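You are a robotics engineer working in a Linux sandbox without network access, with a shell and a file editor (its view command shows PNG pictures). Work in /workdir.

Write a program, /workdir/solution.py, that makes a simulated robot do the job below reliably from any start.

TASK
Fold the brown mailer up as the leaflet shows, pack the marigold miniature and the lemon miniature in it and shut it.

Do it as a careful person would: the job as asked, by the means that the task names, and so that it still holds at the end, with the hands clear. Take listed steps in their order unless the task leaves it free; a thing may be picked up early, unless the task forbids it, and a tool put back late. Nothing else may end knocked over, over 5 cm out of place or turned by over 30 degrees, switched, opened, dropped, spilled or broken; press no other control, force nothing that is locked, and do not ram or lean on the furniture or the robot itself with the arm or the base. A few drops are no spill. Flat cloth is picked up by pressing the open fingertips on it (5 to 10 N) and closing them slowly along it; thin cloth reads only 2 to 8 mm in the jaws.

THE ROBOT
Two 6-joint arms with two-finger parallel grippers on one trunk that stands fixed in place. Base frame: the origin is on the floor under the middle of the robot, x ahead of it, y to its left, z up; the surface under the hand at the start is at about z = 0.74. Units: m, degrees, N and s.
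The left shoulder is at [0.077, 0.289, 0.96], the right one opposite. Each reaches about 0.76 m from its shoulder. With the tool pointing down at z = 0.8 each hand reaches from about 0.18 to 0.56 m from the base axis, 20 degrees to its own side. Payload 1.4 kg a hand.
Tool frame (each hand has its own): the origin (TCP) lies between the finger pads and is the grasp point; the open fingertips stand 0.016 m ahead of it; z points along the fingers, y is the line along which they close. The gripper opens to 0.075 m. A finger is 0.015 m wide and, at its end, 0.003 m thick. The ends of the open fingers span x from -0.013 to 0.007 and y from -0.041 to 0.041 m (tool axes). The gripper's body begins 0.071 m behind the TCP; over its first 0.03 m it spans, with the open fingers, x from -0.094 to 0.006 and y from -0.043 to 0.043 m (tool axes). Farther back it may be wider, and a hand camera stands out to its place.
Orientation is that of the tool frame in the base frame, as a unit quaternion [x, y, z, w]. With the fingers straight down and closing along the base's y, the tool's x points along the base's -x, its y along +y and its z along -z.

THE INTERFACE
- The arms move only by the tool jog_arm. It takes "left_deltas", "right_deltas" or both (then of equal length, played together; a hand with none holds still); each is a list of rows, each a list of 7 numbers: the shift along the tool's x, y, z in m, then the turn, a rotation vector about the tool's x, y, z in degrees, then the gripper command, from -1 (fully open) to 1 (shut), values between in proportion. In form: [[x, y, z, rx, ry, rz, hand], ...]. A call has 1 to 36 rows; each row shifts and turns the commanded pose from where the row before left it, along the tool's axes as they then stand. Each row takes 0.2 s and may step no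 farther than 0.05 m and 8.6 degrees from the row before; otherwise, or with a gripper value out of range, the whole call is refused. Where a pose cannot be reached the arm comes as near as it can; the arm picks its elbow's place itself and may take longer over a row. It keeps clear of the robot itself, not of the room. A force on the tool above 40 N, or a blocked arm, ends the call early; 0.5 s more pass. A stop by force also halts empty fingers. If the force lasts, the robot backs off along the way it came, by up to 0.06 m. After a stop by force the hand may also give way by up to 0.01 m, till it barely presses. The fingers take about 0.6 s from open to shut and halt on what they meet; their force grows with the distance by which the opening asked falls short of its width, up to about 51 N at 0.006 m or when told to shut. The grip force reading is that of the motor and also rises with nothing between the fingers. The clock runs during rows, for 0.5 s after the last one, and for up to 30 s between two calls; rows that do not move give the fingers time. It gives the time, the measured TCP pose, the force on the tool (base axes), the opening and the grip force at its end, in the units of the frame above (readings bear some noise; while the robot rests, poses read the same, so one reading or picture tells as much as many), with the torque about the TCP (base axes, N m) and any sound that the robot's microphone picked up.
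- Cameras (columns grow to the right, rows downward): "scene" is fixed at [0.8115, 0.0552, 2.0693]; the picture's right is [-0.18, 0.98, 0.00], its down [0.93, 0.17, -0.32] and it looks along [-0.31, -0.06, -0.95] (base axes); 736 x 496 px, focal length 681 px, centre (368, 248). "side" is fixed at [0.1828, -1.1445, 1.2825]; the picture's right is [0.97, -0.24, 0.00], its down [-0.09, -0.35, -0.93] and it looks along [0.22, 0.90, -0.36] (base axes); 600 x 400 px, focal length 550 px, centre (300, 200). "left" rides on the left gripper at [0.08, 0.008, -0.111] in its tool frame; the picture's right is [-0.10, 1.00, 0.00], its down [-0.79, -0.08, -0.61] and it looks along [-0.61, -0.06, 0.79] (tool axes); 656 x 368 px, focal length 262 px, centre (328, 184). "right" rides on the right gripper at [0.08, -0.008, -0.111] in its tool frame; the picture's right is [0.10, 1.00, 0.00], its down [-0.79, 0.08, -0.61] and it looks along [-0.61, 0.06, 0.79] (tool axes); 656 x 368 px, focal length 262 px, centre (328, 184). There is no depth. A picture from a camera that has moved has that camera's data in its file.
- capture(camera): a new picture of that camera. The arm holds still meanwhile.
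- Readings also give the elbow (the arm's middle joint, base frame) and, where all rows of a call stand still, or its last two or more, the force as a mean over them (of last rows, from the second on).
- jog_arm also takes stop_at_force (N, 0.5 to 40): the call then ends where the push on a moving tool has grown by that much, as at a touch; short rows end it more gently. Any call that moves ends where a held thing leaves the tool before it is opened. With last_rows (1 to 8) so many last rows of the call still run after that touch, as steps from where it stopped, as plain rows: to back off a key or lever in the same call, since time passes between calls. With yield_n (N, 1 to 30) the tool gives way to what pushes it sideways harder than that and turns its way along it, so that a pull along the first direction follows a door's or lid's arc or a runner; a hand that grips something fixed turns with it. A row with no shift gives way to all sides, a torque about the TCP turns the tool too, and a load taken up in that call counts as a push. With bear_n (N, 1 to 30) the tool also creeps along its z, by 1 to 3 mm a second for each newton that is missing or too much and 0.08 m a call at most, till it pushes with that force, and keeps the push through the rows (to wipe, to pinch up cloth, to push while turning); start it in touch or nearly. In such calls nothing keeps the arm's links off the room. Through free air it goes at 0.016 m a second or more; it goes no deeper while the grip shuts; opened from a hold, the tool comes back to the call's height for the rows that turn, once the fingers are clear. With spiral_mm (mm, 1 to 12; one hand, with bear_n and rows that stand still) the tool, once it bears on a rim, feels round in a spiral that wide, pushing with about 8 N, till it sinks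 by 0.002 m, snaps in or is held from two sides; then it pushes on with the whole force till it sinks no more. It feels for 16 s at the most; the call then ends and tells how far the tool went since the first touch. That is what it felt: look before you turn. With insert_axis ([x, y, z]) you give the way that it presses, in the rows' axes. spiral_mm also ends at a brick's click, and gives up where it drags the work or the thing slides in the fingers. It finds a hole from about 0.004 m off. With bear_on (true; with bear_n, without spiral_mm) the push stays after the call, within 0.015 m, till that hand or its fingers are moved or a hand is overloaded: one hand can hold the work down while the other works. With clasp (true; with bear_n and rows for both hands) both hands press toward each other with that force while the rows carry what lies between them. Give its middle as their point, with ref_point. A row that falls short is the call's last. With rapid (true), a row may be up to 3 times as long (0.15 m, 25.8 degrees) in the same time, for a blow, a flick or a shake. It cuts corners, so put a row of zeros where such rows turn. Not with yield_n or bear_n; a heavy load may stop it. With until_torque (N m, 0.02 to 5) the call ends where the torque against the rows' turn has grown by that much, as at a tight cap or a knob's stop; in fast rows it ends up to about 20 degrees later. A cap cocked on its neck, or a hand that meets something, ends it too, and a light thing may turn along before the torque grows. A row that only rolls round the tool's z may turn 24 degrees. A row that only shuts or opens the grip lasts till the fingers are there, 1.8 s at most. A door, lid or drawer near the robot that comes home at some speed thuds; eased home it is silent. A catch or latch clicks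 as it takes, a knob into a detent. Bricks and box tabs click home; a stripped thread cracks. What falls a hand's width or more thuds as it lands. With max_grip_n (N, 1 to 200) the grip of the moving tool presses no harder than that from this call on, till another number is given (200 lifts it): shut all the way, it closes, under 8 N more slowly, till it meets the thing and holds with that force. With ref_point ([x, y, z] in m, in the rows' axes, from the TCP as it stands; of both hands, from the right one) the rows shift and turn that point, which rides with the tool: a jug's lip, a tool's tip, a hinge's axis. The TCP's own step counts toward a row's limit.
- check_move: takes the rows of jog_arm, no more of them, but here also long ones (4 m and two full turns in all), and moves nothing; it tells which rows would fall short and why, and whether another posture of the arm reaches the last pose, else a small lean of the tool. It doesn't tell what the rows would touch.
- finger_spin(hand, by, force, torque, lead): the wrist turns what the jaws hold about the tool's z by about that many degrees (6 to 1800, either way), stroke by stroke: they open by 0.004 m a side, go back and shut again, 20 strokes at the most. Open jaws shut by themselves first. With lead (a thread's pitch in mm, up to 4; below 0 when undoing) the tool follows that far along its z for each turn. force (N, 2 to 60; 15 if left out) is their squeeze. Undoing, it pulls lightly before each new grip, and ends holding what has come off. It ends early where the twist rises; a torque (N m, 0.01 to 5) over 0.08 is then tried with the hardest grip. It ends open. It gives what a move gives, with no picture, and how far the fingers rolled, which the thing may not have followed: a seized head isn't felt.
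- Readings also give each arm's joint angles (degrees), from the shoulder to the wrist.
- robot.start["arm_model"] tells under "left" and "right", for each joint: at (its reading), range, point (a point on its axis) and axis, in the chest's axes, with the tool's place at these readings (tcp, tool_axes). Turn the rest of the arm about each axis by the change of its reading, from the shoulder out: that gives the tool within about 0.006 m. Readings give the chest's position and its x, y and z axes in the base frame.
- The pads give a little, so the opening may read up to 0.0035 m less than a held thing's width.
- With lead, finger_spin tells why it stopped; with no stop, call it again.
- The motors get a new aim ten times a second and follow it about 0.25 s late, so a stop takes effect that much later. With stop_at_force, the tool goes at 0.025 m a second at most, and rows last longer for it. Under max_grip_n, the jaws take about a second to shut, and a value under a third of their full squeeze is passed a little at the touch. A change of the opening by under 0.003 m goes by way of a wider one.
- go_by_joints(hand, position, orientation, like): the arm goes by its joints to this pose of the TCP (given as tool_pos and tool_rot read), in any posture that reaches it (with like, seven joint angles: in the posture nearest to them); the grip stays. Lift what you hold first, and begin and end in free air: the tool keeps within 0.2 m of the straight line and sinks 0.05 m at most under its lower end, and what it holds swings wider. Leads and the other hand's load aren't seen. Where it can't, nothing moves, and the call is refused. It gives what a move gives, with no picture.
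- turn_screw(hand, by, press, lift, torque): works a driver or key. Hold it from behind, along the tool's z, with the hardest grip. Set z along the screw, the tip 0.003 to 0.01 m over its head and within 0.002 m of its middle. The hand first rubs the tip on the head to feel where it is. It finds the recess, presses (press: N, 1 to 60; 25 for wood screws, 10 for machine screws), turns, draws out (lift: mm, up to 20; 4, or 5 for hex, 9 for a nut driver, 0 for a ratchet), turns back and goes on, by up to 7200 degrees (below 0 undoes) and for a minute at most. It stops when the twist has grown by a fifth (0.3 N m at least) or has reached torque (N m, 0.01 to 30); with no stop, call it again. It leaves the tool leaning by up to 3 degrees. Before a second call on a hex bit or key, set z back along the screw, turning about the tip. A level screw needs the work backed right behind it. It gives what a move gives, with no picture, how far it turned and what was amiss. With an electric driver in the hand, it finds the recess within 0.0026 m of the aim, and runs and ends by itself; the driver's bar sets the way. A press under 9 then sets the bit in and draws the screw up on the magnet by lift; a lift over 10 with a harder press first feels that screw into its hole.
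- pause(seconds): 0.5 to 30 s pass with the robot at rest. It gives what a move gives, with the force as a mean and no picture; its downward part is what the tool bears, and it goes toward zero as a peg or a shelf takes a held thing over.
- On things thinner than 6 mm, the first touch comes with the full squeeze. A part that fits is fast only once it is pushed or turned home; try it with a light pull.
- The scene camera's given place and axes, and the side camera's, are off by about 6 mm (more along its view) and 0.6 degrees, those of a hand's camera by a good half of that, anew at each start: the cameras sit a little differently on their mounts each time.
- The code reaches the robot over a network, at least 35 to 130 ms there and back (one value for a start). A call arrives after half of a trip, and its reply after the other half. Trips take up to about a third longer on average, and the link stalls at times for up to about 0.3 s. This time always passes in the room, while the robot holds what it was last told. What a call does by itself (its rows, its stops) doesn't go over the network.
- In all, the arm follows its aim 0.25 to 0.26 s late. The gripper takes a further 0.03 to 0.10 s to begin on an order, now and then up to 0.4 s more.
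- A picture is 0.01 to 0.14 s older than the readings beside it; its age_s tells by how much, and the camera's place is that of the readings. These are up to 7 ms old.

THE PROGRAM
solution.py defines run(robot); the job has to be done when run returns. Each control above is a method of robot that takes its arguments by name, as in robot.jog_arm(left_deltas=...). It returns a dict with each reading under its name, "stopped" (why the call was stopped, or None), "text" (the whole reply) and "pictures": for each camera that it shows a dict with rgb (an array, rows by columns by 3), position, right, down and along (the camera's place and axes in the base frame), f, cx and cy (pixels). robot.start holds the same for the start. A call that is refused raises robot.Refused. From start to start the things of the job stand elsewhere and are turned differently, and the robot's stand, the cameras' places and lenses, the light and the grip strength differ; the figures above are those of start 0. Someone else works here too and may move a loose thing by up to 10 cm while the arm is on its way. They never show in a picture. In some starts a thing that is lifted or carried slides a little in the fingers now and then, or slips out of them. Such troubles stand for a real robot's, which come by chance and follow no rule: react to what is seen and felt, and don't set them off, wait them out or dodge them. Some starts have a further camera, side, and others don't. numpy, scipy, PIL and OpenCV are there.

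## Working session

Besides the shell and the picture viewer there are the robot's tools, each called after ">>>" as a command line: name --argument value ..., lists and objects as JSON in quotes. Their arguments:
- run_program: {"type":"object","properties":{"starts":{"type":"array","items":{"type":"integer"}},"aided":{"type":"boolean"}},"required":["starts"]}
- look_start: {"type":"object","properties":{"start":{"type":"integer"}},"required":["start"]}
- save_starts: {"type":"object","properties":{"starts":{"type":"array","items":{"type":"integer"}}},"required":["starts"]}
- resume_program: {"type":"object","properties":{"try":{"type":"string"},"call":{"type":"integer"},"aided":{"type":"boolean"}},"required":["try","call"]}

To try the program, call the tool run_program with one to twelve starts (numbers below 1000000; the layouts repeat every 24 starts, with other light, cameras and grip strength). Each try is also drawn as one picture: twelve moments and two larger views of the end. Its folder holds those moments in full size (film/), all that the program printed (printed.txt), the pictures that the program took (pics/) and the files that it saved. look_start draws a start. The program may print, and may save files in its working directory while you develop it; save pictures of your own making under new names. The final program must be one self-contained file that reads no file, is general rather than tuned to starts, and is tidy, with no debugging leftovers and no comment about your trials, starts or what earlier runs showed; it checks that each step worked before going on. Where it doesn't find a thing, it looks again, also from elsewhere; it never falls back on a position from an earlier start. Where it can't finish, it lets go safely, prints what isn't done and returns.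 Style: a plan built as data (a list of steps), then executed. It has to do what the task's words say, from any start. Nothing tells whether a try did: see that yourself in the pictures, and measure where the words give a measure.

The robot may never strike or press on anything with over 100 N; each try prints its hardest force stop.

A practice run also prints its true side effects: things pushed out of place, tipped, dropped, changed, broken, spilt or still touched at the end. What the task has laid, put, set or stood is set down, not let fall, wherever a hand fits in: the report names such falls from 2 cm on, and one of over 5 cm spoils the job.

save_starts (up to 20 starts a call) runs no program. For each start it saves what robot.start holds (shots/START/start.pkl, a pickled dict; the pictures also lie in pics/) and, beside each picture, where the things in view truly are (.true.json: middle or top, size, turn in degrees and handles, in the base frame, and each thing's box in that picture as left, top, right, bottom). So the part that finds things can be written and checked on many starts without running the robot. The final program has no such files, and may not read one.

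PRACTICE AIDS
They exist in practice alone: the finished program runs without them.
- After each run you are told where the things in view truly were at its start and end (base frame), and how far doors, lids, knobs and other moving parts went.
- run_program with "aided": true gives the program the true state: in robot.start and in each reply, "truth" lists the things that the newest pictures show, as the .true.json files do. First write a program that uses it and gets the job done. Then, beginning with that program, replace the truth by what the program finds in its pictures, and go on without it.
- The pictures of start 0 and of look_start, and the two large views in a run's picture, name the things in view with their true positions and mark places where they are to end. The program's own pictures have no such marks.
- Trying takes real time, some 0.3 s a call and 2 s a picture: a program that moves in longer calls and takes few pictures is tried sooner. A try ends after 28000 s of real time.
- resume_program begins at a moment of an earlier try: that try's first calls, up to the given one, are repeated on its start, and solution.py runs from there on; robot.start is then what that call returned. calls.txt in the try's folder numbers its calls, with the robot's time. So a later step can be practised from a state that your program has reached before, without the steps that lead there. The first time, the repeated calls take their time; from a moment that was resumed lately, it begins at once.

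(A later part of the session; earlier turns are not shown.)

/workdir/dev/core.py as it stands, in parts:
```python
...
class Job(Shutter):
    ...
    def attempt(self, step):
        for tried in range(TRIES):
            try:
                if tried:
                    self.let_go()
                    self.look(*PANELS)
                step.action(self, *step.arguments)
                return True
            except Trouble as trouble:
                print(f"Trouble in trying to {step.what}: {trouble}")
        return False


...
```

>>> run_program --starts '[0,1,2,3,5,7,9,10,15,16]' --aided true

```text
start 0: the program ran to its end; ended at 683 s after 409 calls; force stops 1, the hardest at 48 N; side effects: none; picture: runs/073_start0/film.png
truly, at the start (base frame, m): brown mailer middle [0.407, 0.022, 0.741], turned -76.0 degrees; marigold miniature middle [0.483, 0.322, 0.748], turned -43.0 degrees; brown mailer inside top [0.411, 0.023, 0.742], turned -76.0 degrees; lemon miniature middle [0.482, -0.346, 0.748], turned 129.0 degrees; brown mailer left front ear middle [0.304, 0.111, 0.741], turned to -0.0 degrees (shut 90.0, open 0.0); brown mailer left outer wall middle [0.379, 0.136, 0.741], turned to -0.0 degrees (shut 90.0, open 0.0); brown mailer left wall top middle [0.372, 0.165, 0.741], turned to 0.0 degrees (shut 90.0, open 0.0); brown mailer left inner wall middle [0.365, 0.193, 0.741], turned to 0.0 degrees (shut 90.0, open 0.0); brown mailer front wall middle [0.329, 0.002, 0.741], turned to 0.0 degrees (shut 90.0, open 0.0); brown mailer left back ear middle [0.457, 0.149, 0.741], turned to 0.0 degrees (shut 90.0, open 0.0); brown mailer back wall middle [0.485, 0.041, 0.741], turned to -0.0 degrees (shut 90.0, open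 0.0); brown mailer right front ear middle [0.358, -0.106, 0.741], turned to -0.0 degrees (shut 90.0, open 0.0); brown mailer left lid wing middle [0.539, 0.16, 0.741], turned to 0.0 degrees (shut 90.0, open 0.0); brown mailer right outer wall middle [0.436, -0.093, 0.741], turned to -0.0 degrees (shut 90.0, open 0.0); brown mailer lid middle [0.562, 0.061, 0.741], turned to -0.0 degrees (shut 90.0, open 0.0); brown mailer right wall top middle [0.443, -0.121, 0.741], turned to 0.0 degrees (shut 90.0, open 0.0)
truly, at the end (base frame, m): brown mailer middle [0.238, -0.365, 0.794], turned -67.0 degrees; marigold miniature middle [0.447, 0.391, 0.748], turned -89.0 degrees; brown mailer inside top [0.239, -0.364, 0.79], turned -67.0 degrees; lemon miniature middle [0.482, -0.346, 0.748], turned 129.0 degrees; brown mailer front wall middle [0.257, -0.357, 0.851], turned to 88.4 degrees (shut 90.0, open 0.0); brown mailer right front ear middle [0.293, -0.439, 0.828], turned to 87.6 degrees (shut 90.0, open 0.0); brown mailer right outer wall middle [0.299, -0.457, 0.797], turned to 49.7 degrees (shut 90.0, open 0.0); brown mailer right wall top middle [0.327, -0.466, 0.799], turned to -1.8 degrees (shut 90.0, open 0.0); brown mailer right inner wall middle [0.354, -0.476, 0.801], turned to -1.1 degrees (shut 90.0, open 0.0); brown mailer right back ear middle [0.301, -0.435, 0.764], turned to 88.6 degrees (shut 90.0, open 0.0); brown mailer left wall top middle [0.253, -0.262, 0.8], turned to 87.1 degrees (shut 90.0, open 0.0); brown mailer left outer wall middle [0.227, -0.271, 0.797], turned to 89.5 degrees (shut 90.0, open 0.0); brown mailer back wall middle [0.268, -0.352, 0.741], turned to 83.5 degrees (shut 90.0, open 0.0); brown mailer right lid wing middle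 [0.382, -0.415, 0.75], turned to 1.1 degrees (shut 90.0, open 0.0); brown mailer lid middle [0.341, -0.322, 0.749], turned to 8.8 degrees (shut 90.0, open 0.0); brown mailer tuck flap middle [0.41, -0.292, 0.761], turned to 0.1 degrees (shut 90.0, open 0.0)
truly, parts that move: brown mailer left front ear turns from 90 (shut) to 0 (open) degrees: -0 at the start, -14.6 to 153.4 on the way, 89.5 at the end; brown mailer left outer wall turns from 90 (shut) to 0 (open) degrees: -0 at the start, -0.4 to 90.5 on the way, 89.5 at the end; brown mailer left wall top turns from 90 (shut) to 0 (open) degrees: 0 at the start, -0.8 to 100.8 on the way, 87.1 at the end; brown mailer left inner wall turns from 90 (shut) to 0 (open) degrees: 0 at the start, -1.1 to 107 on the way, 92.1 at the end; brown mailer front wall turns from 90 (shut) to 0 (open) degrees: 0 at the start, -0.5 to 148 on the way, 88.4 at the end; brown mailer left back ear turns from 90 (shut) to 0 (open) degrees: 0 at the start, -4.2 to 156.6 on the way, 89.8 at the end; brown mailer back wall turns from 90 (shut) to 0 (open) degrees: -0 at the start, -0.1 to 142.9 on the way, 83.5 at the end; brown mailer right front ear turns from 90 (shut) to 0 (open) degrees: -0 at the start, -14.6 to 152.9 on the way, 87.6 at the end

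start 1: the program ran to its end; ended at 627 s after 398 calls; force stops 1, the hardest at 47 N; side effects: none; picture: runs/073_start1/film.png
truly, at the start (base frame, m): brown mailer middle [0.503, -0.051, 0.741], turned -53.0 degrees; marigold miniature middle [0.434, 0.288, 0.748], turned 136.0 degrees; brown mailer inside top [0.506, -0.048, 0.742], turned -53.0 degrees; lemon miniature middle [0.513, -0.344, 0.748], turned -2.0 degrees; brown mailer left inner wall middle [0.398, 0.09, 0.741], turned to 0.0 degrees (shut 90.0, open 0.0); brown mailer left wall top middle [0.415, 0.067, 0.741], turned to 0.0 degrees (shut 90.0, open 0.0); brown mailer left front ear middle [0.373, -0.009, 0.741], turned to -0.0 degrees (shut 90.0, open 0.0); brown mailer left outer wall middle [0.433, 0.044, 0.741], turned to -0.0 degrees (shut 90.0, open 0.0); brown mailer left back ear middle [0.5, 0.086, 0.741], turned to 0.0 degrees (shut 90.0, open 0.0); brown mailer front wall middle [0.439, -0.099, 0.741], turned to 0.0 degrees (shut 90.0, open 0.0); brown mailer right front ear middle [0.507, -0.187, 0.741], turned to -0.0 degrees (shut 90.0, open 0.0); brown mailer left lid wing middle [0.571, 0.128, 0.741], turned to 0.0 degrees (shut 90.0, open 0.0); brown mailer back wall middle [0.568, -0.003, 0.741], turned to -0.0 degrees (shut 90.0, open 0.0); brown mailer right outer wall middle [0.574, -0.145, 0.741], turned to -0.0 degrees (shut 90.0, open 0.0); brown mailer lid middle [0.631, 0.045, 0.741], turned to -0.0 degrees (shut 90.0, open 0.0); brown mailer right wall top middle [0.591, -0.169, 0.741], turned to 0.0 degrees (shut 90.0, open 0.0)
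truly, at the end (base frame, m): brown mailer middle [-0.015, -0.494, 0.076], turned -167.0 degrees; marigold miniature middle [0.522, 0.352, 0.748], turned 88.0 degrees; brown mailer inside top [-0.015, -0.491, 0.078], turned -167.0 degrees; lemon miniature middle [0.513, -0.344, 0.748], turned -2.0 degrees
truly, parts that move: brown mailer left inner wall turns from 90 (shut) to 0 (open) degrees: 0 at the start, 0 to 105.3 on the way, 91.7 at the end; brown mailer left wall top turns from 90 (shut) to 0 (open) degrees: 0 at the start, -0.9 to 98.3 on the way, 87.5 at the end; brown mailer left front ear turns from 90 (shut) to 0 (open) degrees: -0 at the start, -14 to 153.4 on the way, 89.4 at the end; brown mailer left outer wall turns from 90 (shut) to 0 (open) degrees: -0 at the start, -0.3 to 90.5 on the way, 89.5 at the end; brown mailer left back ear turns from 90 (shut) to 0 (open) degrees: 0 at the start, -12.3 to 149.4 on the way, 89.4 at the end; brown mailer front wall turns from 90 (shut) to 0 (open) degrees: 0 at the start, -0.9 to 147.7 on the way, 86.9 at the end; brown mailer right front ear turns from 90 (shut) to 0 (open) degrees: -0 at the start, -14 to 155.4 on the way, 84.6 at the end; brown mailer left lid wing turns from 90 (shut) to 0 (open) degrees: 0 at the start, 0 to 6.3 on the way, 1.1 at the end

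start 2: the program ran to its end; ended at 615 s after 360 calls; force stops 1, the hardest at 41 N; side effects: none; picture: runs/073_start2/film.png
truly, at the start (base frame, m): brown mailer middle [0.476, 0.084, 0.741], turned -109.0 degrees; marigold miniature middle [0.52, 0.394, 0.748], turned 122.0 degrees; brown mailer inside top [0.48, 0.083, 0.742], turned -109.0 degrees; lemon miniature middle [0.527, -0.284, 0.748], turned -139.0 degrees; brown mailer front wall middle [0.401, 0.11, 0.741], turned to 0.0 degrees (shut 90.0, open 0.0); brown mailer left front ear middle [0.438, 0.215, 0.741], turned to -0.0 degrees (shut 90.0, open 0.0); brown mailer right front ear middle [0.366, 0.004, 0.741], turned to -0.0 degrees (shut 90.0, open 0.0); brown mailer left outer wall middle [0.515, 0.196, 0.741], turned to -0.0 degrees (shut 90.0, open 0.0); brown mailer left wall top middle [0.524, 0.223, 0.741], turned to 0.0 degrees (shut 90.0, open 0.0); brown mailer right outer wall middle [0.438, -0.028, 0.741], turned to -0.0 degrees (shut 90.0, open 0.0); brown mailer left inner wall middle [0.533, 0.251, 0.741], turned to 0.0 degrees (shut 90.0, open 0.0); brown mailer right wall top middle [0.429, -0.055, 0.741], turned to 0.0 degrees (shut 90.0, open 0.0); brown mailer right inner wall middle [0.419, -0.083, 0.741], turned to 0.0 degrees (shut 90.0, open 0.0); brown mailer back wall middle [0.553, 0.058, 0.741], turned to -0.0 degrees (shut 90.0, open 0.0); brown mailer left back ear middle [0.587, 0.164, 0.741], turned to 0.0 degrees (shut 90.0, open 0.0); brown mailer right back ear middle [0.515, -0.047, 0.741], turned to 0.0 degrees (shut 90.0, open 0.0)
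truly, at the end (base frame, m): brown mailer middle [0.532, -0.035, 0.741], turned -79.0 degrees; marigold miniature middle [0.52, 0.394, 0.748], turned 122.0 degrees; brown mailer inside top [0.536, -0.035, 0.742], turned -79.0 degrees; lemon miniature middle [0.543, -0.362, 0.748], turned -90.0 degrees; brown mailer left lid wing middle [0.563, 0.075, 0.849], turned to 1.2 degrees (shut 90.0, open 0.0); brown mailer left wall top middle [0.515, 0.052, 0.795], turned to 88.1 degrees (shut 90.0, open 0.0); brown mailer left outer wall middle [0.515, 0.054, 0.768], turned to 89.5 degrees (shut 90.0, open 0.0); brown mailer left inner wall middle [0.515, 0.049, 0.769], turned to 92.0 degrees (shut 90.0, open 0.0); brown mailer right inner wall middle [0.567, -0.208, 0.741], turned to 0.5 degrees (shut 90.0, open 0.0); brown mailer right front ear middle [0.521, -0.128, 0.766], turned to 90.1 degrees (shut 90.0, open 0.0); brown mailer right wall top middle [0.561, -0.18, 0.741], turned to -0.2 degrees (shut 90.0, open 0.0); brown mailer tuck flap middle [0.576, -0.027, 0.923], turned to 0.5 degrees (shut 90.0, open 0.0); brown mailer right outer wall middle [0.556, -0.151, 0.741], turned to 0.1 degrees (shut 90.0, open 0.0); brown mailer right lid wing middle [0.603, -0.126, 0.849], turned to 0.7 degrees (shut 90.0, open 0.0); brown mailer lid middle [0.584, -0.025, 0.847], turned to 10.4 degrees (shut 90.0, open 0.0); brown mailer front wall middle [0.481, -0.046, 0.768], turned to 91.4 degrees (shut 90.0, open 0.0)
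truly, parts that move: brown mailer front wall turns from 90 (shut) to 0 (open) degrees: 0 at the start, 0 to 149.2 on the way, 91.4 at the end; brown mailer left front ear turns from 90 (shut) to 0 (open) degrees: -0 at the start, -18.5 to 155.2 on the way, 89.4 at the end; brown mailer right front ear turns from 90 (shut) to 0 (open) degrees: -0 at the start, -18.5 to 155.8 on the way, 90.1 at the end; brown mailer left outer wall turns from 90 (shut) to 0 (open) degrees: -0 at the start, -0.7 to 90.5 on the way, 89.5 at the end; brown mailer left wall top turns from 90 (shut) to 0 (open) degrees: 0 at the start, -0.8 to 100.8 on the way, 88.1 at the end; brown mailer right outer wall turns from 90 (shut) to 0 (open) degrees: -0 at the start, -0.2 to 0.2 on the way, 0.1 at the end; brown mailer left inner wall turns from 90 (shut) to 0 (open) degrees: 0 at the start, 0 to 106.5 on the way, 92 at the end; brown mailer right wall top turns from 90 (shut) to 0 (open) degrees: 0 at the start, -0.5 to 0 on the way, -0.2 at the end

start 3: the program ran to its end; ended at 698 s after 427 calls; force stops 3, the hardest at 42 N; side effects: none; picture: runs/073_start3/film.png
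truly, at the start (base frame, m): brown mailer middle [0.482, -0.013, 0.741], turned 46.0 degrees; marigold miniature middle [0.438, 0.36, 0.748], turned -165.0 degrees; brown mailer inside top [0.479, -0.011, 0.742], turned 46.0 degrees; lemon miniature middle [0.501, -0.237, 0.748], turned -95.0 degrees; brown mailer tuck flap middle [0.312, 0.15, 0.741], turned to -0.0 degrees (shut 90.0, open 0.0); brown mailer lid middle [0.367, 0.097, 0.741], turned to -0.0 degrees (shut 90.0, open 0.0); brown mailer left lid wing middle [0.295, 0.025, 0.741], turned to 0.0 degrees (shut 90.0, open 0.0); brown mailer right lid wing middle [0.437, 0.173, 0.741], turned to 0.0 degrees (shut 90.0, open 0.0); brown mailer back wall middle [0.424, 0.043, 0.741], turned to -0.0 degrees (shut 90.0, open 0.0); brown mailer left back ear middle [0.348, -0.039, 0.741], turned to 0.0 degrees (shut 90.0, open 0.0); brown mailer right back ear middle [0.503, 0.122, 0.741], turned to 0.0 degrees (shut 90.0, open 0.0); brown mailer left outer wall middle [0.401, -0.098, 0.741], turned to -0.0 degrees (shut 90.0, open 0.0); brown mailer right outer wall middle [0.564, 0.072, 0.741], turned to -0.0 degrees (shut 90.0, open 0.0); brown mailer left wall top middle [0.38, -0.12, 0.741], turned to 0.0 degrees (shut 90.0, open 0.0); brown mailer right wall top middle [0.584, 0.093, 0.741], turned to 0.0 degrees (shut 90.0, open 0.0); brown mailer left inner wall middle [0.36, -0.14, 0.741], turned to 0.0 degrees (shut 90.0, open 0.0)
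truly, at the end (base frame, m): brown mailer middle [0.427, 0.092, 0.741], turned -82.0 degrees; marigold miniature middle [0.438, 0.36, 0.748], turned -165.0 degrees; brown mailer inside top [0.431, 0.092, 0.742], turned -82.0 degrees; lemon miniature middle [0.445, -0.338, 0.748], turned -89.0 degrees; brown mailer left lid wing middle [0.46, 0.2, 0.849], turned to 1.0 degrees (shut 90.0, open 0.0); brown mailer left wall top middle [0.414, 0.179, 0.795], turned to 88.3 degrees (shut 90.0, open 0.0); brown mailer left outer wall middle [0.414, 0.182, 0.768], turned to 89.5 degrees (shut 90.0, open 0.0); brown mailer left inner wall middle [0.415, 0.177, 0.769], turned to 91.0 degrees (shut 90.0, open 0.0); brown mailer tuck flap middle [0.468, 0.097, 0.923], turned to 0.3 degrees (shut 90.0, open 0.0); brown mailer lid middle [0.475, 0.098, 0.847], turned to 4.3 degrees (shut 90.0, open 0.0); brown mailer front wall middle [0.373, 0.084, 0.768], turned to 87.6 degrees (shut 90.0, open 0.0); brown mailer right wall top middle [0.444, -0.033, 0.785], turned to 31.0 degrees (shut 90.0, open 0.0); brown mailer back wall middle [0.479, 0.099, 0.768], turned to 90.5 degrees (shut 90.0, open 0.0); brown mailer right inner wall middle [0.441, -0.012, 0.803], turned to 62.6 degrees (shut 90.0, open 0.0); brown mailer right lid wing middle [0.489, -0.003, 0.849], turned to -0.1 degrees (shut 90.0, open 0.0); brown mailer right front ear middle [0.408, 0.0, 0.767], turned to 89.9 degrees (shut 90.0, open 0.0)
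truly, parts that move: brown mailer tuck flap turns from 90 (shut) to 0 (open) degrees: -0 at the start, -0 to 0.5 on the way, 0.3 at the end; brown mailer lid turns from 90 (shut) to 0 (open) degrees: -0 at the start, -0 to 18 on the way, 4.3 at the end; brown mailer left lid wing turns from 90 (shut) to 0 (open) degrees: 0 at the start, 0 to 5.6 on the way, 1 at the end; brown mailer right lid wing turns from 90 (shut) to 0 (open) degrees: 0 at the start, -0.1 to 7.5 on the way, -0.1 at the end; brown mailer back wall turns from 90 (shut) to 0 (open) degrees: -0 at the start, -0.1 to 142.5 on the way, 90.5 at the end; brown mailer left back ear turns from 90 (shut) to 0 (open) degrees: 0 at the start, -3.6 to 152 on the way, 89.5 at the end; brown mailer right back ear turns from 90 (shut) to 0 (open) degrees: 0 at the start, -3.2 to 152.9 on the way, 89.4 at the end; brown mailer left outer wall turns from 90 (shut) to 0 (open) degrees: -0 at the start, -0.3 to 90.5 on the way, 89.5 at the end

start 5: the program ran to its end; ended at 637 s after 376 calls; force stops 2, the hardest at 41 N; side effects: none; picture: runs/073_start5/film.png
truly, at the start (base frame, m): brown mailer middle [0.448, 0.084, 0.741], turned -106.0 degrees; marigold miniature middle [0.582, 0.341, 0.748], turned -8.0 degrees; brown mailer inside top [0.452, 0.083, 0.742], turned -106.0 degrees; lemon miniature middle [0.504, -0.31, 0.748], turned -82.0 degrees; brown mailer right inner wall middle [0.398, -0.085, 0.741], turned to 0.0 degrees (shut 90.0, open 0.0); brown mailer right wall top middle [0.406, -0.057, 0.741], turned to 0.0 degrees (shut 90.0, open 0.0); brown mailer right front ear middle [0.341, -0.001, 0.741], turned to -0.0 degrees (shut 90.0, open 0.0); brown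 mailer right outer wall middle [0.414, -0.029, 0.741], turned to -0.0 degrees (shut 90.0, open 0.0); brown mailer right back ear middle [0.492, -0.045, 0.741], turned to 0.0 degrees (shut 90.0, open 0.0); brown mailer front wall middle [0.371, 0.107, 0.741], turned to 0.0 degrees (shut 90.0, open 0.0); brown mailer right lid wing middle [0.574, -0.06, 0.741], turned to 0.0 degrees (shut 90.0, open 0.0); brown mailer back wall middle [0.525, 0.061, 0.741], turned to -0.0 degrees (shut 90.0, open 0.0); brown mailer lid middle [0.601, 0.039, 0.741], turned to -0.0 degrees (shut 90.0, open 0.0); brown mailer left front ear middle [0.404, 0.214, 0.741], turned to -0.0 degrees (shut 90.0, open 0.0); brown mailer left outer wall middle [0.481, 0.197, 0.741], turned to -0.0 degrees (shut 90.0, open 0.0); brown mailer left back ear middle [0.555, 0.169, 0.741], turned to 0.0 degrees (shut 90.0, open 0.0)
truly, at the end (base frame, m): brown mailer middle [0.437, 0.0, 0.741], turned -97.0 degrees; marigold miniature middle [0.582, 0.341, 0.748], turned -8.0 degrees; brown mailer inside top [0.44, 0.0, 0.742], turned -97.0 degrees; lemon miniature middle [0.515, -0.373, 0.748], turned -90.0 degrees; brown mailer right inner wall middle [0.415, -0.172, 0.762], turned to -0.0 degrees (shut 90.0, open 0.0); brown mailer right wall top middle [0.418, -0.144, 0.753], turned to 7.4 degrees (shut 90.0, open 0.0); brown mailer right lid wing middle [0.469, -0.107, 0.849], turned to 1.1 degrees (shut 90.0, open 0.0); brown mailer left lid wing middle [0.495, 0.096, 0.849], turned to 1.1 degrees (shut 90.0, open 0.0); brown mailer left wall top middle [0.448, 0.088, 0.795], turned to 87.7 degrees (shut 90.0, open 0.0); brown mailer right outer wall middle [0.422, -0.116, 0.746], turned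 to 11.6 degrees (shut 90.0, open 0.0); brown mailer left outer wall middle [0.448, 0.091, 0.768], turned to 89.5 degrees (shut 90.0, open 0.0); brown mailer left inner wall middle [0.447, 0.086, 0.769], turned to 91.6 degrees (shut 90.0, open 0.0); brown mailer right front ear middle [0.396, -0.083, 0.766], turned to 90.3 degrees (shut 90.0, open 0.0); brown mailer right back ear middle [0.455, -0.092, 0.766], turned to 87.9 degrees (shut 90.0, open 0.0); brown mailer tuck flap middle [0.474, -0.004, 0.923], turned to 0.3 degrees (shut 90.0, open 0.0); brown mailer front wall middle [0.384, 0.007, 0.768], turned to 91.4 degrees (shut 90.0, open 0.0)
truly, parts that move: brown mailer right inner wall turns from 90 (shut) to 0 (open) degrees: 0 at the start, -0.4 to 12.4 on the way, -0 at the end; brown mailer right wall top turns from 90 (shut) to 0 (open) degrees: 0 at the start, -0.5 to 21.9 on the way, 7.4 at the end; brown mailer right front ear turns from 90 (shut) to 0 (open) degrees: -0 at the start, -18 to 156.5 on the way, 90.3 at the end; brown mailer right outer wall turns from 90 (shut) to 0 (open) degrees: -0 at the start, -0.3 to 31.7 on the way, 11.6 at the end; brown mailer right back ear turns from 90 (shut) to 0 (open) degrees: 0 at the start, -11.5 to 152.8 on the way, 87.9 at the end; brown mailer front wall turns from 90 (shut) to 0 (open) degrees: 0 at the start, -0.1 to 149 on the way, 91.4 at the end; brown mailer right lid wing turns from 90 (shut) to 0 (open) degrees: 0 at the start, 0 to 6.7 on the way, 1.1 at the end; brown mailer back wall turns from 90 (shut) to 0 (open) degrees: -0 at the start, -0.1 to 143.4 on the way, 91.4 at the end

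start 7: the program ran to its end; ended at 730 s after 458 calls; force stops 4, the hardest at 44 N; side effects: none; picture: runs/073_start7/film.png
truly, at the start (base frame, m): brown mailer middle [0.395, -0.053, 0.741], turned -111.0 degrees; marigold miniature middle [0.473, 0.331, 0.748], turned -75.0 degrees; brown mailer inside top [0.398, -0.054, 0.742], turned -111.0 degrees; lemon miniature middle [0.493, -0.232, 0.75], turned 100.0 degrees; brown mailer right inner wall middle [0.331, -0.217, 0.741], turned to 0.0 degrees (shut 90.0, open 0.0); brown mailer right wall top middle [0.342, -0.19, 0.741], turned to 0.0 degrees (shut 90.0, open 0.0); brown mailer right outer wall middle [0.352, -0.163, 0.741], turned to -0.0 degrees (shut 90.0, open 0.0); brown mailer right back ear middle [0.428, -0.185, 0.741], turned to -0.0 degrees (shut 90.0, open 0.0); brown mailer right front ear middle [0.281, -0.129, 0.741], turned to -0.0 degrees (shut 90.0, open 0.0); brown mailer right lid wing middle [0.508, -0.207, 0.741], turned to -0.1 degrees (shut 90.0, open 0.0)
truly, at the end (base frame, m): brown mailer middle [0.474, 0.078, 0.741], turned -91.0 degrees; marigold miniature middle [0.473, 0.331, 0.748], turned -75.0 degrees; brown mailer inside top [0.478, 0.078, 0.742], turned -91.0 degrees; lemon miniature middle [0.463, -0.387, 0.748], turned 91.0 degrees; brown mailer left lid wing middle [0.522, 0.18, 0.849], turned to 1.0 degrees (shut 90.0, open 0.0); brown mailer left wall top middle [0.476, 0.167, 0.795], turned to 87.2 degrees (shut 90.0, open 0.0); brown mailer left outer wall middle [0.476, 0.169, 0.768], turned to 89.5 degrees (shut 90.0, open 0.0); brown mailer left inner wall middle [0.476, 0.164, 0.769], turned to 92.1 degrees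 (shut 90.0, open 0.0); brown mailer tuck flap middle [0.51, 0.077, 0.923], turned to 0.3 degrees (shut 90.0, open 0.0); brown mailer right inner wall middle [0.47, -0.078, 0.796], turned to 1.3 degrees (shut 90.0, open 0.0); brown mailer front wall middle [0.421, 0.08, 0.768], turned to 91.3 degrees (shut 90.0, open 0.0); brown mailer lid middle [0.52, 0.077, 0.847], turned to 6.3 degrees (shut 90.0, open 0.0); brown mailer right wall top middle [0.47, -0.058, 0.775], turned to 7.9 degrees (shut 90.0, open 0.0); brown mailer right lid wing middle [0.516, -0.025, 0.849], turned to 1.3 degrees (shut 90.0, open 0.0); brown mailer back wall middle [0.527, 0.077, 0.768], turned to 90.8 degrees (shut 90.0, open 0.0); brown mailer right outer wall middle [0.471, -0.034, 0.757], turned to 36.8 degrees (shut 90.0, open 0.0)
truly, parts that move: brown mailer right inner wall turns from 90 (shut) to 0 (open) degrees: 0 at the start, -5.8 to 12 on the way, 1.3 at the end; brown mailer right wall top turns from 90 (shut) to 0 (open) degrees: 0 at the start, -0.3 to 28.7 on the way, 7.9 at the end; brown mailer right outer wall turns from 90 (shut) to 0 (open) degrees: -0 at the start, -0.7 to 71.7 on the way, 36.8 at the end; brown mailer right back ear turns from 90 (shut) to 0 (open) degrees: -0 at the start, -3.7 to 152.4 on the way, 88.1 at the end; brown mailer right front ear turns from 90 (shut) to 0 (open) degrees: -0 at the start, -14.6 to 154.8 on the way, 89 at the end; brown mailer right lid wing turns from 90 (shut) to 0 (open) degrees: -0.1 at the start, -0.1 to 7.4 on the way, 1.3 at the end; brown mailer left front ear turns from 90 (shut) to 0 (open) degrees: 0 at the start, -14.6 to 151.1 on the way, 89.4 at the end; brown mailer left inner wall turns from 90 (shut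) to 0 (open) degrees: 0 at the start, -0.1 to 107.5 on the way, 92.1 at the end

start 9: the program ran to its end; ended at 870 s after 555 calls; force stops 1, the hardest at 43 N; side effects: none; picture: runs/073_start9/film.png
truly, at the start (base frame, m): brown mailer middle [0.346, 0.111, 0.741], turned -70.0 degrees; marigold miniature middle [0.361, 0.378, 0.748], turned -159.0 degrees; brown mailer inside top [0.35, 0.113, 0.742], turned -70.0 degrees; lemon miniature middle [0.484, -0.134, 0.748], turned -76.0 degrees; brown mailer left inner wall middle [0.286, 0.277, 0.741], turned to 0.0 degrees (shut 90.0, open 0.0); brown mailer left wall top middle [0.296, 0.25, 0.741], turned to 0.0 degrees (shut 90.0, open 0.0); brown mailer left back ear middle [0.382, 0.243, 0.741], turned to 0.0 degrees (shut 90.0, open 0.0); brown mailer left outer wall middle [0.306, 0.222, 0.741], turned to -0.0 degrees (shut 90.0, open 0.0); brown mailer left lid wing middle [0.463, 0.263, 0.741], turned to 0.0 degrees (shut 90.0, open 0.0); brown mailer left front ear middle [0.234, 0.19, 0.741], turned to -0.0 degrees (shut 90.0, open 0.0); brown mailer back wall middle [0.422, 0.139, 0.741], turned to -0.0 degrees (shut 90.0, open 0.0); brown mailer lid middle [0.496, 0.166, 0.741], turned to -0.0 degrees (shut 90.0, open 0.0); brown mailer front wall middle [0.27, 0.084, 0.741], turned to 0.0 degrees (shut 90.0, open 0.0); brown mailer tuck flap middle [0.568, 0.191, 0.741], turned to -0.0 degrees (shut 90.0, open 0.0); brown mailer right back ear middle [0.458, 0.033, 0.741], turned to 0.0 degrees (shut 90.0, open 0.0); brown mailer right lid wing middle [0.533, 0.07, 0.741], turned to 0.0 degrees (shut 90.0, open 0.0)
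truly, at the end (base frame, m): brown mailer middle [0.283, 0.008, 0.801], turned -74.0 degrees; marigold miniature middle [0.328, 0.055, 0.752], turned -74.0 degrees; brown mailer inside top [0.284, 0.009, 0.797], turned -74.0 degrees; lemon miniature middle [0.451, -0.369, 0.748], turned -90.0 degrees; brown mailer left outer wall middle [0.284, 0.103, 0.8], turned to 89.5 degrees (shut 90.0, open 0.0); brown mailer left lid wing middle [0.357, 0.136, 0.742], turned to -0.5 degrees (shut 90.0, open 0.0); brown mailer right outer wall middle [0.335, -0.071, 0.8], turned to 89.5 degrees (shut 90.0, open 0.0); brown mailer right inner wall middle [0.334, -0.066, 0.8], turned to 92.2 degrees (shut 90.0, open 0.0); brown mailer front wall middle [0.31, 0.016, 0.853], turned to 91.4 degrees (shut 90.0, open 0.0); brown mailer lid middle [0.384, 0.038, 0.742], turned to 7.8 degrees (shut 90.0, open 0.0); brown mailer right lid wing middle [0.414, -0.06, 0.743], turned to 2.4 degrees (shut 90.0, open 0.0); brown mailer tuck flap middle [0.457, 0.059, 0.744], turned to 0.5 degrees (shut 90.0, open 0.0)
truly, parts that move: brown mailer left inner wall turns from 90 (shut) to 0 (open) degrees: 0 at the start, 0 to 107.6 on the way, 92.3 at the end; brown mailer left wall top turns from 90 (shut) to 0 (open) degrees: 0 at the start, -0.8 to 101.3 on the way, 87 at the end; brown mailer left back ear turns from 90 (shut) to 0 (open) degrees: 0 at the start, -3.1 to 151.8 on the way, 89.4 at the end; brown mailer left outer wall turns from 90 (shut) to 0 (open) degrees: -0 at the start, -0.7 to 90.4 on the way, 89.5 at the end; brown mailer left lid wing turns from 90 (shut) to 0 (open) degrees: 0 at the start, -1.3 to 7.2 on the way, -0.5 at the end; brown mailer left front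 ear turns from 90 (shut) to 0 (open) degrees: -0 at the start, -15.6 to 157.5 on the way, 89.5 at the end; brown mailer back wall turns from 90 (shut) to 0 (open) degrees: -0 at the start, -0.1 to 142.5 on the way, 84.6 at the end; brown mailer lid turns from 90 (shut) to 0 (open) degrees: -0 at the start, -0 to 17.4 on the way, 7.8 at the end

start 10: the program ran to its end; ended at 100 s after 80 calls; force stops 0; side effects: none; picture: runs/073_start10/film.png
truly, at the start (base frame, m): brown mailer middle [0.545, 0.13, 0.741], turned 33.0 degrees; marigold miniature middle [0.525, 0.399, 0.748], turned 131.0 degrees; brown mailer inside top [0.543, 0.134, 0.742], turned 33.0 degrees; lemon miniature middle [0.53, -0.328, 0.748], turned 91.0 degrees; brown mailer tuck flap middle [0.418, 0.33, 0.741], turned to -0.0 degrees (shut 90.0, open 0.0); brown mailer lid middle [0.459, 0.265, 0.741], turned to -0.0 degrees (shut 90.0, open 0.0); brown mailer right lid wing middle [0.545, 0.322, 0.741], turned to 0.0 degrees (shut 90.0, open 0.0); brown mailer left lid wing middle [0.372, 0.212, 0.741], turned to 0.0 degrees (shut 90.0, open 0.0)
truly, at the end (base frame, m): brown mailer middle [0.545, 0.13, 0.741], turned 33.0 degrees; marigold miniature middle [0.525, 0.399, 0.748], turned 131.0 degrees; brown mailer inside top [0.543, 0.134, 0.742], turned 33.0 degrees; lemon miniature middle [0.53, -0.328, 0.748], turned 91.0 degrees; brown mailer tuck flap middle [0.418, 0.33, 0.741], turned to -0.0 degrees (shut 90.0, open 0.0); brown mailer left lid wing middle [0.372, 0.212, 0.741], turned to 0.0 degrees (shut 90.0, open 0.0); brown mailer lid middle [0.459, 0.265, 0.741], turned to -0.0 degrees (shut 90.0, open 0.0); brown mailer right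 lid wing middle [0.545, 0.322, 0.741], turned to 0.0 degrees (shut 90.0, open 0.0); brown mailer left back ear middle [0.409, 0.137, 0.741], turned to 0.0 degrees (shut 90.0, open 0.0); brown mailer back wall middle [0.502, 0.198, 0.741], turned to -0.0 degrees (shut 90.0, open 0.0); brown mailer right back ear middle [0.597, 0.257, 0.741], turned to 0.0 degrees (shut 90.0, open 0.0); brown mailer left outer wall middle [0.446, 0.067, 0.741], turned to -0.0 degrees (shut 90.0, open 0.0); brown mailer left wall top middle [0.421, 0.051, 0.741], turned to 0.0 degrees (shut 90.0, open 0.0); brown mailer left inner wall middle [0.397, 0.036, 0.741], turned to 0.0 degrees (shut 90.0, open 0.0)
truly, parts that move: brown mailer tuck flap turns from 90 (shut) to 0 (open) degrees: -0 at the start, -0 to -0 on the way, -0 at the end; brown mailer lid turns from 90 (shut) to 0 (open) degrees: -0 at the start, -0 to -0 on the way, -0 at the end; brown mailer right lid wing turns from 90 (shut) to 0 (open) degrees: 0 at the start, 0 to 0 on the way, 0 at the end; brown mailer left lid wing turns from 90 (shut) to 0 (open) degrees: 0 at the start, 0 to 0 on the way, 0 at the end; brown mailer left back ear turns from 90 (shut) to 0 (open) degrees: 0 at the start, 0 to 0 on the way, 0 at the end; brown mailer back wall turns from 90 (shut) to 0 (open) degrees: -0 at the start, -0 to -0 on the way, -0 at the end; brown mailer right back ear turns from 90 (shut) to 0 (open) degrees: 0 at the start, 0 to 0 on the way, 0 at the end; brown mailer left outer wall turns from 90 (shut) to 0 (open) degrees: -0 at the start, -0 to -0 on the way, -0 at the end

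start 15: the program ran to its end; ended at 426 s after 251 calls; force stops 1, the hardest at 41 N; side effects: none; picture: runs/073_start15/film.png
truly, at the start (base frame, m): brown mailer middle [0.448, 0.161, 0.741], turned -147.0 degrees; marigold miniature middle [0.417, 0.376, 0.748], turned -105.0 degrees; brown mailer inside top [0.45, 0.157, 0.742], turned -147.0 degrees; lemon miniature middle [0.537, -0.193, 0.748], turned -67.0 degrees; brown mailer left front ear middle [0.5, 0.287, 0.741], turned to -0.0 degrees (shut 90.0, open 0.0); brown mailer front wall middle [0.405, 0.228, 0.741], turned to 0.0 degrees (shut 90.0, open 0.0)
truly, at the end (base frame, m): brown mailer middle [0.409, -0.006, 0.741], turned -98.0 degrees; marigold miniature middle [0.417, 0.376, 0.748], turned -105.0 degrees; brown mailer inside top [0.413, -0.007, 0.742], turned -98.0 degrees; lemon miniature middle [0.541, -0.36, 0.748], turned -92.0 degrees; brown mailer right inner wall middle [0.383, -0.181, 0.741], turned to 0.0 degrees (shut 90.0, open 0.0); brown mailer right lid wing middle [0.473, -0.119, 0.845], turned to 1.1 degrees (shut 90.0, open 0.0); brown mailer left inner wall middle [0.435, 0.168, 0.741], turned to 0.5 degrees (shut 90.0, open 0.0); brown mailer right wall top middle [0.388, -0.152, 0.741], turned to 0.0 degrees (shut 90.0, open 0.0); brown mailer left front ear middle [0.365, 0.113, 0.765], turned to -7.8 degrees (shut 90.0, open 0.0); brown mailer left wall top middle [0.431, 0.139, 0.741], turned to -0.5 degrees (shut 90.0, open 0.0); brown mailer right outer wall middle [0.392, -0.123, 0.741], turned to 0.0 degrees (shut 90.0, open 0.0); brown mailer right front ear middle [0.362, -0.088, 0.77], turned to 91.8 degrees (shut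 90.0, open 0.0); brown mailer right back ear middle [0.435, -0.1, 0.772], turned to 89.2 degrees (shut 90.0, open 0.0); brown mailer left outer wall middle [0.426, 0.11, 0.741], turned to 0.3 degrees (shut 90.0, open 0.0); brown mailer left lid wing middle [0.503, 0.083, 0.845], turned to 0.4 degrees (shut 90.0, open 0.0); brown mailer left back ear middle [0.486, 0.095, 0.765], turned to 0.1 degrees (shut 90.0, open 0.0)
truly, parts that move: brown mailer left front ear turns from 90 (shut) to 0 (open) degrees: -0 at the start, -21.7 to 0.2 on the way, -7.8 at the end; brown mailer front wall turns from 90 (shut) to 0 (open) degrees: 0 at the start, -0.8 to 150.4 on the way, 79.7 at the end; brown mailer right front ear turns from 90 (shut) to 0 (open) degrees: -0 at the start, -21.7 to 158.5 on the way, 91.8 at the end; brown mailer left outer wall turns from 90 (shut) to 0 (open) degrees: -0 at the start, -0.7 to 1.1 on the way, 0.3 at the end; brown mailer right outer wall turns from 90 (shut) to 0 (open) degrees: -0 at the start, -0.7 to 0.9 on the way, 0 at the end; brown mailer left wall top turns from 90 (shut) to 0 (open) degrees: 0 at the start, -0.7 to 0.1 on the way, -0.5 at the end; brown mailer right wall top turns from 90 (shut) to 0 (open) degrees: 0 at the start, 0 to 0 on the way, 0 at the end; brown mailer left inner wall turns from 90 (shut) to 0 (open) degrees: 0 at the start, 0 to 0.8 on the way, 0.5 at the end

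start 16: the program ran to its end; ended at 915 s after 586 calls; force stops 0; side effects: none; picture: runs/073_start16/film.png
truly, at the start (base frame, m): brown mailer middle [0.485, 0.084, 0.741], turned 14.0 degrees; marigold miniature middle [0.551, 0.456, 0.748], turned 65.0 degrees; brown mailer inside top [0.484, 0.088, 0.742], turned 14.0 degrees; lemon miniature middle [0.546, -0.133, 0.748], turned -178.0 degrees; brown mailer left lid wing middle [0.347, 0.217, 0.741], turned to 0.0 degrees (shut 90.0, open 0.0); brown mailer left back ear middle [0.357, 0.135, 0.741], turned to 0.0 degrees (shut 90.0, open 0.0); brown mailer lid middle [0.447, 0.24, 0.741], turned to -0.0 degrees (shut 90.0, open 0.0); brown mailer back wall middle [0.466, 0.163, 0.741], turned to -0.0 degrees (shut 90.0, open 0.0); brown mailer tuck flap middle [0.429, 0.314, 0.741], turned to -0.0 degrees (shut 90.0, open 0.0); brown mailer left outer wall middle [0.37, 0.056, 0.741], turned to -0.0 degrees (shut 90.0, open 0.0); brown mailer left wall top middle [0.342, 0.05, 0.741], turned to -0.0 degrees (shut 90.0, open 0.0); brown mailer left inner wall middle [0.314, 0.043, 0.741], turned to -0.0 degrees (shut 90.0, open 0.0); brown mailer right lid wing middle [0.546, 0.266, 0.741], turned to 0.0 degrees (shut 90.0, open 0.0); brown mailer right back ear middle [0.575, 0.187, 0.741], turned to 0.0 degrees (shut 90.0, open 0.0); brown mailer left front ear middle [0.395, -0.019, 0.741], turned to -0.0 degrees (shut 90.0, open 0.0); brown mailer front wall middle [0.504, 0.006, 0.741], turned to 0.0 degrees (shut 90.0, open 0.0)
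truly, at the end (base frame, m): brown mailer left wall top middle [0.414, 0.094, 0.795], turned to 88.6 degrees (shut 90.0, open 0.0); brown mailer left outer wall middle [0.414, 0.096, 0.768], turned to 89.5 degrees (shut 90.0, open 0.0); brown mailer left inner wall middle [0.414, 0.091, 0.769], turned to 91.6 degrees (shut 90.0, open 0.0); brown mailer left lid wing middle [0.414, 0.088, 0.773], turned to 87.9 degrees (shut 90.0, open 0.0); brown mailer right wall top middle [0.4, -0.083, 0.795], turned to 88.3 degrees (shut 90.0, open 0.0); brown mailer right outer wall middle [0.399, -0.085, 0.768], turned to 89.5 degrees (shut 90.0, open 0.0); brown mailer right inner wall middle [0.4, -0.08, 0.769], turned to 90.9 degrees (shut 90.0, open 0.0); brown mailer right lid wing middle [0.4, -0.077, 0.773], turned to 88.9 degrees (shut 90.0, open 0.0); brown mailer front wall middle [0.354, 0.01, 0.768], turned to 90.2 degrees (shut 90.0, open 0.0); brown mailer tuck flap middle [0.356, 0.01, 0.767], turned to 87.5 degrees (shut 90.0, open 0.0); brown mailer lid middle [0.408, 0.005, 0.793], turned to 92.0 degrees (shut 90.0, open 0.0)
truly, parts that move: brown mailer left lid wing turns from 90 (shut) to 0 (open) degrees: 0 at the start, -0.2 to 162.3 on the way, 87.9 at the end; brown mailer left back ear turns from 90 (shut) to 0 (open) degrees: 0 at the start, -13.4 to 153.5 on the way, 89.5 at the end; brown mailer lid turns from 90 (shut) to 0 (open) degrees: -0 at the start, -14.2 to 92.2 on the way, 92 at the end; brown mailer back wall turns from 90 (shut) to 0 (open) degrees: -0 at the start, -0.1 to 144.4 on the way, 90.3 at the end; brown mailer tuck flap turns from 90 (shut) to 0 (open) degrees: -0 at the start, -2.3 to 105.1 on the way, 87.5 at the end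; brown mailer left outer wall turns from 90 (shut) to 0 (open) degrees: -0 at the start, -0.1 to 90.5 on the way, 89.5 at the end; brown mailer left wall top turns from 90 (shut) to 0 (open) degrees: -0 at the start, -0.7 to 101.7 on the way, 88.6 at the end; brown mailer left inner wall turns from 90 (shut) to 0 (open) degrees: -0 at the start, -0 to 104.6 on the way, 91.6 at the end
```

```bash
cd /workdir; for d in runs/073_*; do echo "### $d"; grep -E "^Trouble|GAVE|CRASH|STOP|^TROUBLE|REFUSED" $d/out.txt | cut -c1-140 | sed 's/Trouble in trying to //' ; grep "^==" $d/out.txt | tail -1 | sed 's/.*real/real/'; done
```

```text
### runs/073_start0
   STOP: stopped in row 3 (left hand): the held thing left the tool; the commanded pose is now the measured one
   STOP: stopped in row 2 (left hand): the held thing left the tool; the commanded pose is now the measured one
   STOP: stopped in row 3 (right hand): the held thing left the tool; the commanded pose is now the measured one
   STOP: stopped in row 2 (right hand): the force on the tool passed its limit at 48 N (the readings are from after the stop); the commanded
roll and lock the right wall: stopped in row 2 (right hand): the force on the tool passed its limit at 48 N (the readin
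roll and lock the right wall: the left hand cannot reach that far
roll and lock the right wall: the left hand cannot reach that far
GAVE UP
real 1438s
### runs/073_start1
fold the right ears in: the right hand cannot reach that far
fold the right ears in: a pose was out of reach
   STOP: stopped in row 3 (left hand): the held thing left the tool; the commanded pose is now the measured one
   STOP: stopped in row 4 (right hand): the force on the tool passed its limit at 47 N (the readings are from after the stop); the commanded
roll and lock the right wall: stopped in row 4 (right hand): the force on the tool passed its limit at 47 N (the readin
roll and lock the right wall: the left hand cannot reach that far
roll and lock the right wall: the left hand cannot reach that far
GAVE UP
real 1301s
### runs/073_start10
move the marigold miniature out of the way: the marigold miniature is nowhere to be seen
move the marigold miniature out of the way: the marigold miniature is nowhere to be seen
move the marigold miniature out of the way: the marigold miniature is nowhere to be seen
GAVE UP
real 219s
### runs/073_start15
fold the right ears in: the right hand cannot reach that far
   STOP: stopped in row 10 (left hand): the force on the tool passed its limit at 41 N (the readings are from after the stop); the commanded
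fold the right ears in: stopped in row 10 (left hand): the force on the tool passed its limit at 41 N (the readings are
fold the left ears in: the left hand cannot reach that far
fold the left ears in: a pose was out of reach
fold the left ears in: the left hand cannot reach that far
GAVE UP
TROUBLE a pose was out of reach
real 861s
### runs/073_start16
   STOP: stopped in row 3 (left hand): the held thing left the tool; the commanded pose is now the measured one
   STOP: stopped in row 3 (right hand): the held thing left the tool; the commanded pose is now the measured one
pack the marigold miniature: the jaws do not hold the miniature
real 1879s
### runs/073_start2
fold the left ears in: the left hand cannot reach that far
   STOP: stopped in row 11 (right hand): the force on the tool passed its limit at 41 N (the readings are from after the stop); the commande
fold the left ears in: stopped in row 11 (right hand): the force on the tool passed its limit at 41 N (the readings are
roll and lock the right wall: the right hand cannot reach that far
roll and lock the right wall: a pose was out of reach
roll and lock the right wall: the right hand cannot reach that far
GAVE UP
TROUBLE a pose was out of reach
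real 1271s
### runs/073_start3
   STOP: stopped in row 3 (left hand): the held thing left the tool; the commanded pose is now the measured one
   STOP: stopped in row 4 (right hand): the held thing left the tool; the commanded pose is now the measured one
   STOP: stopped in row 5 (right hand): the force on the tool passed its limit at 42 N (the readings are from after the stop); the commanded
roll and lock the right wall: stopped in row 5 (right hand): the force on the tool passed its limit at 42 N (the readin
   STOP: stopped in row 19 (left hand): the force on the tool passed its limit at 40 N (the readings are from after the stop); the commanded
roll and lock the right wall: stopped in row 19 (left hand): the force on the tool passed its limit at 40 N (the readin
   STOP: stopped in row 4 (right hand): the force on the tool passed its limit at 42 N (the readings are from after the stop); the commanded
roll and lock the right wall: stopped in row 4 (right hand): the force on the tool passed its limit at 42 N (the readin
GAVE UP
real 1470s
### runs/073_start5
   STOP: stopped in row 3 (left hand): the held thing left the tool; the commanded pose is now the measured one
roll and lock the right wall: the right outer crease stands at 7 degrees
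   STOP: stopped in row 10 (left hand): the force on the tool passed its limit at 41 N (the readings are from after the stop); the commanded
roll and lock the right wall: stopped in row 10 (left hand): the force on the tool passed its limit at 41 N (the readin
   STOP: stopped in row 20 (left hand): the force on the tool passed its limit at 40 N (the readings are from after the stop); the commanded
roll and lock the right wall: stopped in row 20 (left hand): the force on the tool passed its limit at 40 N (the readin
GAVE UP
real 1313s
### runs/073_start7
fold the right ears in: the right hand cannot reach that far
   STOP: stopped in row 8 (left hand): the force on the tool passed its limit at 41 N (the readings are from after the stop); the commanded 
fold the right ears in: stopped in row 8 (left hand): the force on the tool passed its limit at 41 N (the readings are 
fold the left ears in: the left hand cannot reach that far
   STOP: stopped in row 1 (right hand): the force on the tool passed its limit at 42 N (the readings are from after the stop); the commanded
fold the left ears in: stopped in row 1 (right hand): the force on the tool passed its limit at 42 N (the readings are 
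roll and lock the right wall: the right hand cannot reach that far
   STOP: stopped in row 1 (left hand): the force on the tool passed its limit at 44 N (the readings are from after the stop); the commanded 
roll and lock the right wall: stopped in row 1 (left hand): the force on the tool passed its limit at 44 N (the reading
   STOP: stopped in row 12 (left hand): the force on the tool passed its limit at 40 N (the readings are from after the stop); the commanded
roll and lock the right wall: stopped in row 12 (left hand): the force on the tool passed its limit at 40 N (the readin
GAVE UP
real 1512s
### runs/073_start9
   STOP: stopped in row 3 (left hand): the held thing left the tool; the commanded pose is now the measured one
roll and lock the right wall: the right outer crease stands at 7 degrees
   STOP: stopped in row 1 (left hand): the force on the tool passed its limit at 43 N (the readings are from after the stop); the commanded 
roll and lock the right wall: stopped in row 1 (left hand): the force on the tool passed its limit at 43 N (the reading
   STOP: stopped in row 3 (right hand): the held thing left the tool; the commanded pose is now the measured one
pack the marigold miniature: the marigold miniature is not in the tray
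pack the marigold miniature: the marigold miniature is nowhere to be seen
pack the marigold miniature: the marigold miniature is nowhere to be seen
GAVE UP
real 1785s
```

```bash
cd /workdir; cat > seg.sh <<'E'
#!/bin/bash
# seg.sh run from-regex to-regex [drop] [width]: lines after the first match of from, up to the first following match of to
awk -v a="$2" -v b="$3" 'f{print; if($0~b) exit} !f&&$0~a{f=1}' /workdir/runs/$1/out.txt | grep -v -E "${4:-feel<|stand_by}" | sed -E 's/<(fold_side|fold_ears|fold_back|fold_wing|shut_lid|fold_tuck|stand_up)//; s/  +/ /g' | cut -c1-${5:-130}
E
chmod +x seg.sh; for s in 0 1 2 3 5 7 9 15 16; do echo "## $s"; grep -E "^== .* [3-8] (fold|stand)" runs/073_start$s/out.txt | sed -E 's/ m\(.*//; s/^== //' | cut -c1-130; done | grep -E "##| [4578] "
```

```text
## 0
[164] 4 stand_up  (0.429 0.001 -90) F=53 B=72 L=7
[185] 5 fold_front  (0.430 0.001 -90) F=87 B=73 L=6
[247] 7 fold_ears left (0.430 0.001 -90) F=78 B=73 L=8 lfe=89 lbe=91 rfe=88 rbe=89
[332] 8 fold_side left (0.431 -0.003 -91) F=86 B=86 L=8 lfe=89 lbe=89 lo=90 lt=88 li=92 rfe=88 rbe=88
## 1
[154] 4 stand_up  (0.433 0.003 -87) F=52 B=72 L=4
[176] 5 fold_front  (0.435 0.002 -86) F=86 B=73 L=2
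[256] 7 fold_ears left (0.418 0.012 -86) F=79 B=70 L=2 lfe=89 lbe=86 rfe=90 rbe=87
[323] 8 fold_side left (0.426 0.015 -87) F=86 B=86 L=2 lfe=89 lbe=89 lo=90 lt=88 li=92 rfe=90 rbe=86
## 2
[155] 4 stand_up  (0.427 -0.001 -91) F=50 B=74 L=6
[176] 5 fold_front  (0.427 -0.001 -91) F=86 B=74 L=6 lfe=-6 rfe=-6
[264] 7 fold_ears left (0.439 -0.008 -82) F=81 B=74 L=9 lfe=90 lbe=90 rfe=90 rbe=88
[329] 8 fold_side left (0.443 -0.014 -85) F=87 B=87 L=8 lfe=89 lbe=89 lo=90 lt=88 li=92 rfe=90 rbe=88
## 3
[148] 4 stand_up  (0.430 0.001 -91) F=52 B=72 L=3
[171] 5 fold_front  (0.431 0.001 -91) F=86 B=73 L=2 lfe=-5 rfe=-5
[234] 7 fold_ears left (0.431 0.002 -91) F=79 B=70 L=6 lfe=86 lbe=88 rfe=90 rbe=88
[320] 8 fold_side left (0.431 0.001 -91) F=86 B=86 L=4 lfe=89 lbe=89 lo=90 lt=89 li=92 rfe=90 rbe=88
## 5
[148] 4 stand_up  (0.428 0.002 -91) F=51 B=73 L=3
[169] 5 fold_front  (0.429 0.001 -90) F=88 B=73 L=3 lfe=-5 rfe=-5
[232] 7 fold_ears left (0.432 0.000 -90) F=78 B=71 L=5 lfe=91 lbe=88 rfe=91 rbe=88
[298] 8 fold_side left (0.433 0.000 -90) F=88 B=86 L=4 lfe=89 lbe=89 lo=90 lt=88 li=92 rfe=90 rbe=88
## 7
[156] 4 stand_up  (0.432 -0.003 -87) F=52 B=73 L=3
[179] 5 fold_front  (0.433 -0.003 -87) F=86 B=72 L=5
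[293] 7 fold_ears left (0.452 -0.002 -87) F=78 B=72 L=7 lfe=87 lbe=90 rfe=89 rbe=88
[360] 8 fold_side left (0.451 -0.003 -87) F=86 B=84 L=8 lfe=89 lbe=89 lo=90 lt=88 li=93 rfe=89 rbe=88
## 9
[190] 4 stand_up  (0.432 0.000 -91) F=52 B=73
[212] 5 fold_front  (0.435 0.000 -90) F=88 B=72 L=2 lfe=-3 rfe=-3
[274] 7 fold_ears left (0.435 0.000 -90) F=77 B=70 L=4 lfe=91 lbe=88 rfe=87 rbe=86
[343] 8 fold_side left (0.435 0.001 -90) F=86 B=84 L=5 lfe=89 lbe=89 lo=90 lt=88 li=93 rfe=87 rbe=86
## 15
[145] 4 stand_up  (0.430 -0.000 -90) F=52 B=74 L=4
[166] 5 fold_front  (0.430 -0.000 -90) F=88 B=73 L=5 lfe=-8 rfe=-8
[248] 7 fold_ears left (0.416 0.004 -98) F=80 B=72 L=8 lfe=-8 rfe=92 rbe=89
## 16
[147] 4 stand_up  (0.430 0.003 -90) F=53 B=72
[169] 5 fold_front  (0.431 0.003 -90) F=86 B=72 lfe=-6 rfe=-6
[232] 7 fold_ears left (0.434 0.000 -90) F=78 B=70 lfe=88 lbe=89 rfe=89 rbe=86
[299] 8 fold_side left (0.434 0.000 -90) F=86 B=85 lfe=89 lbe=89 lo=90 lt=88 li=92 rfe=88 rbe=86
```

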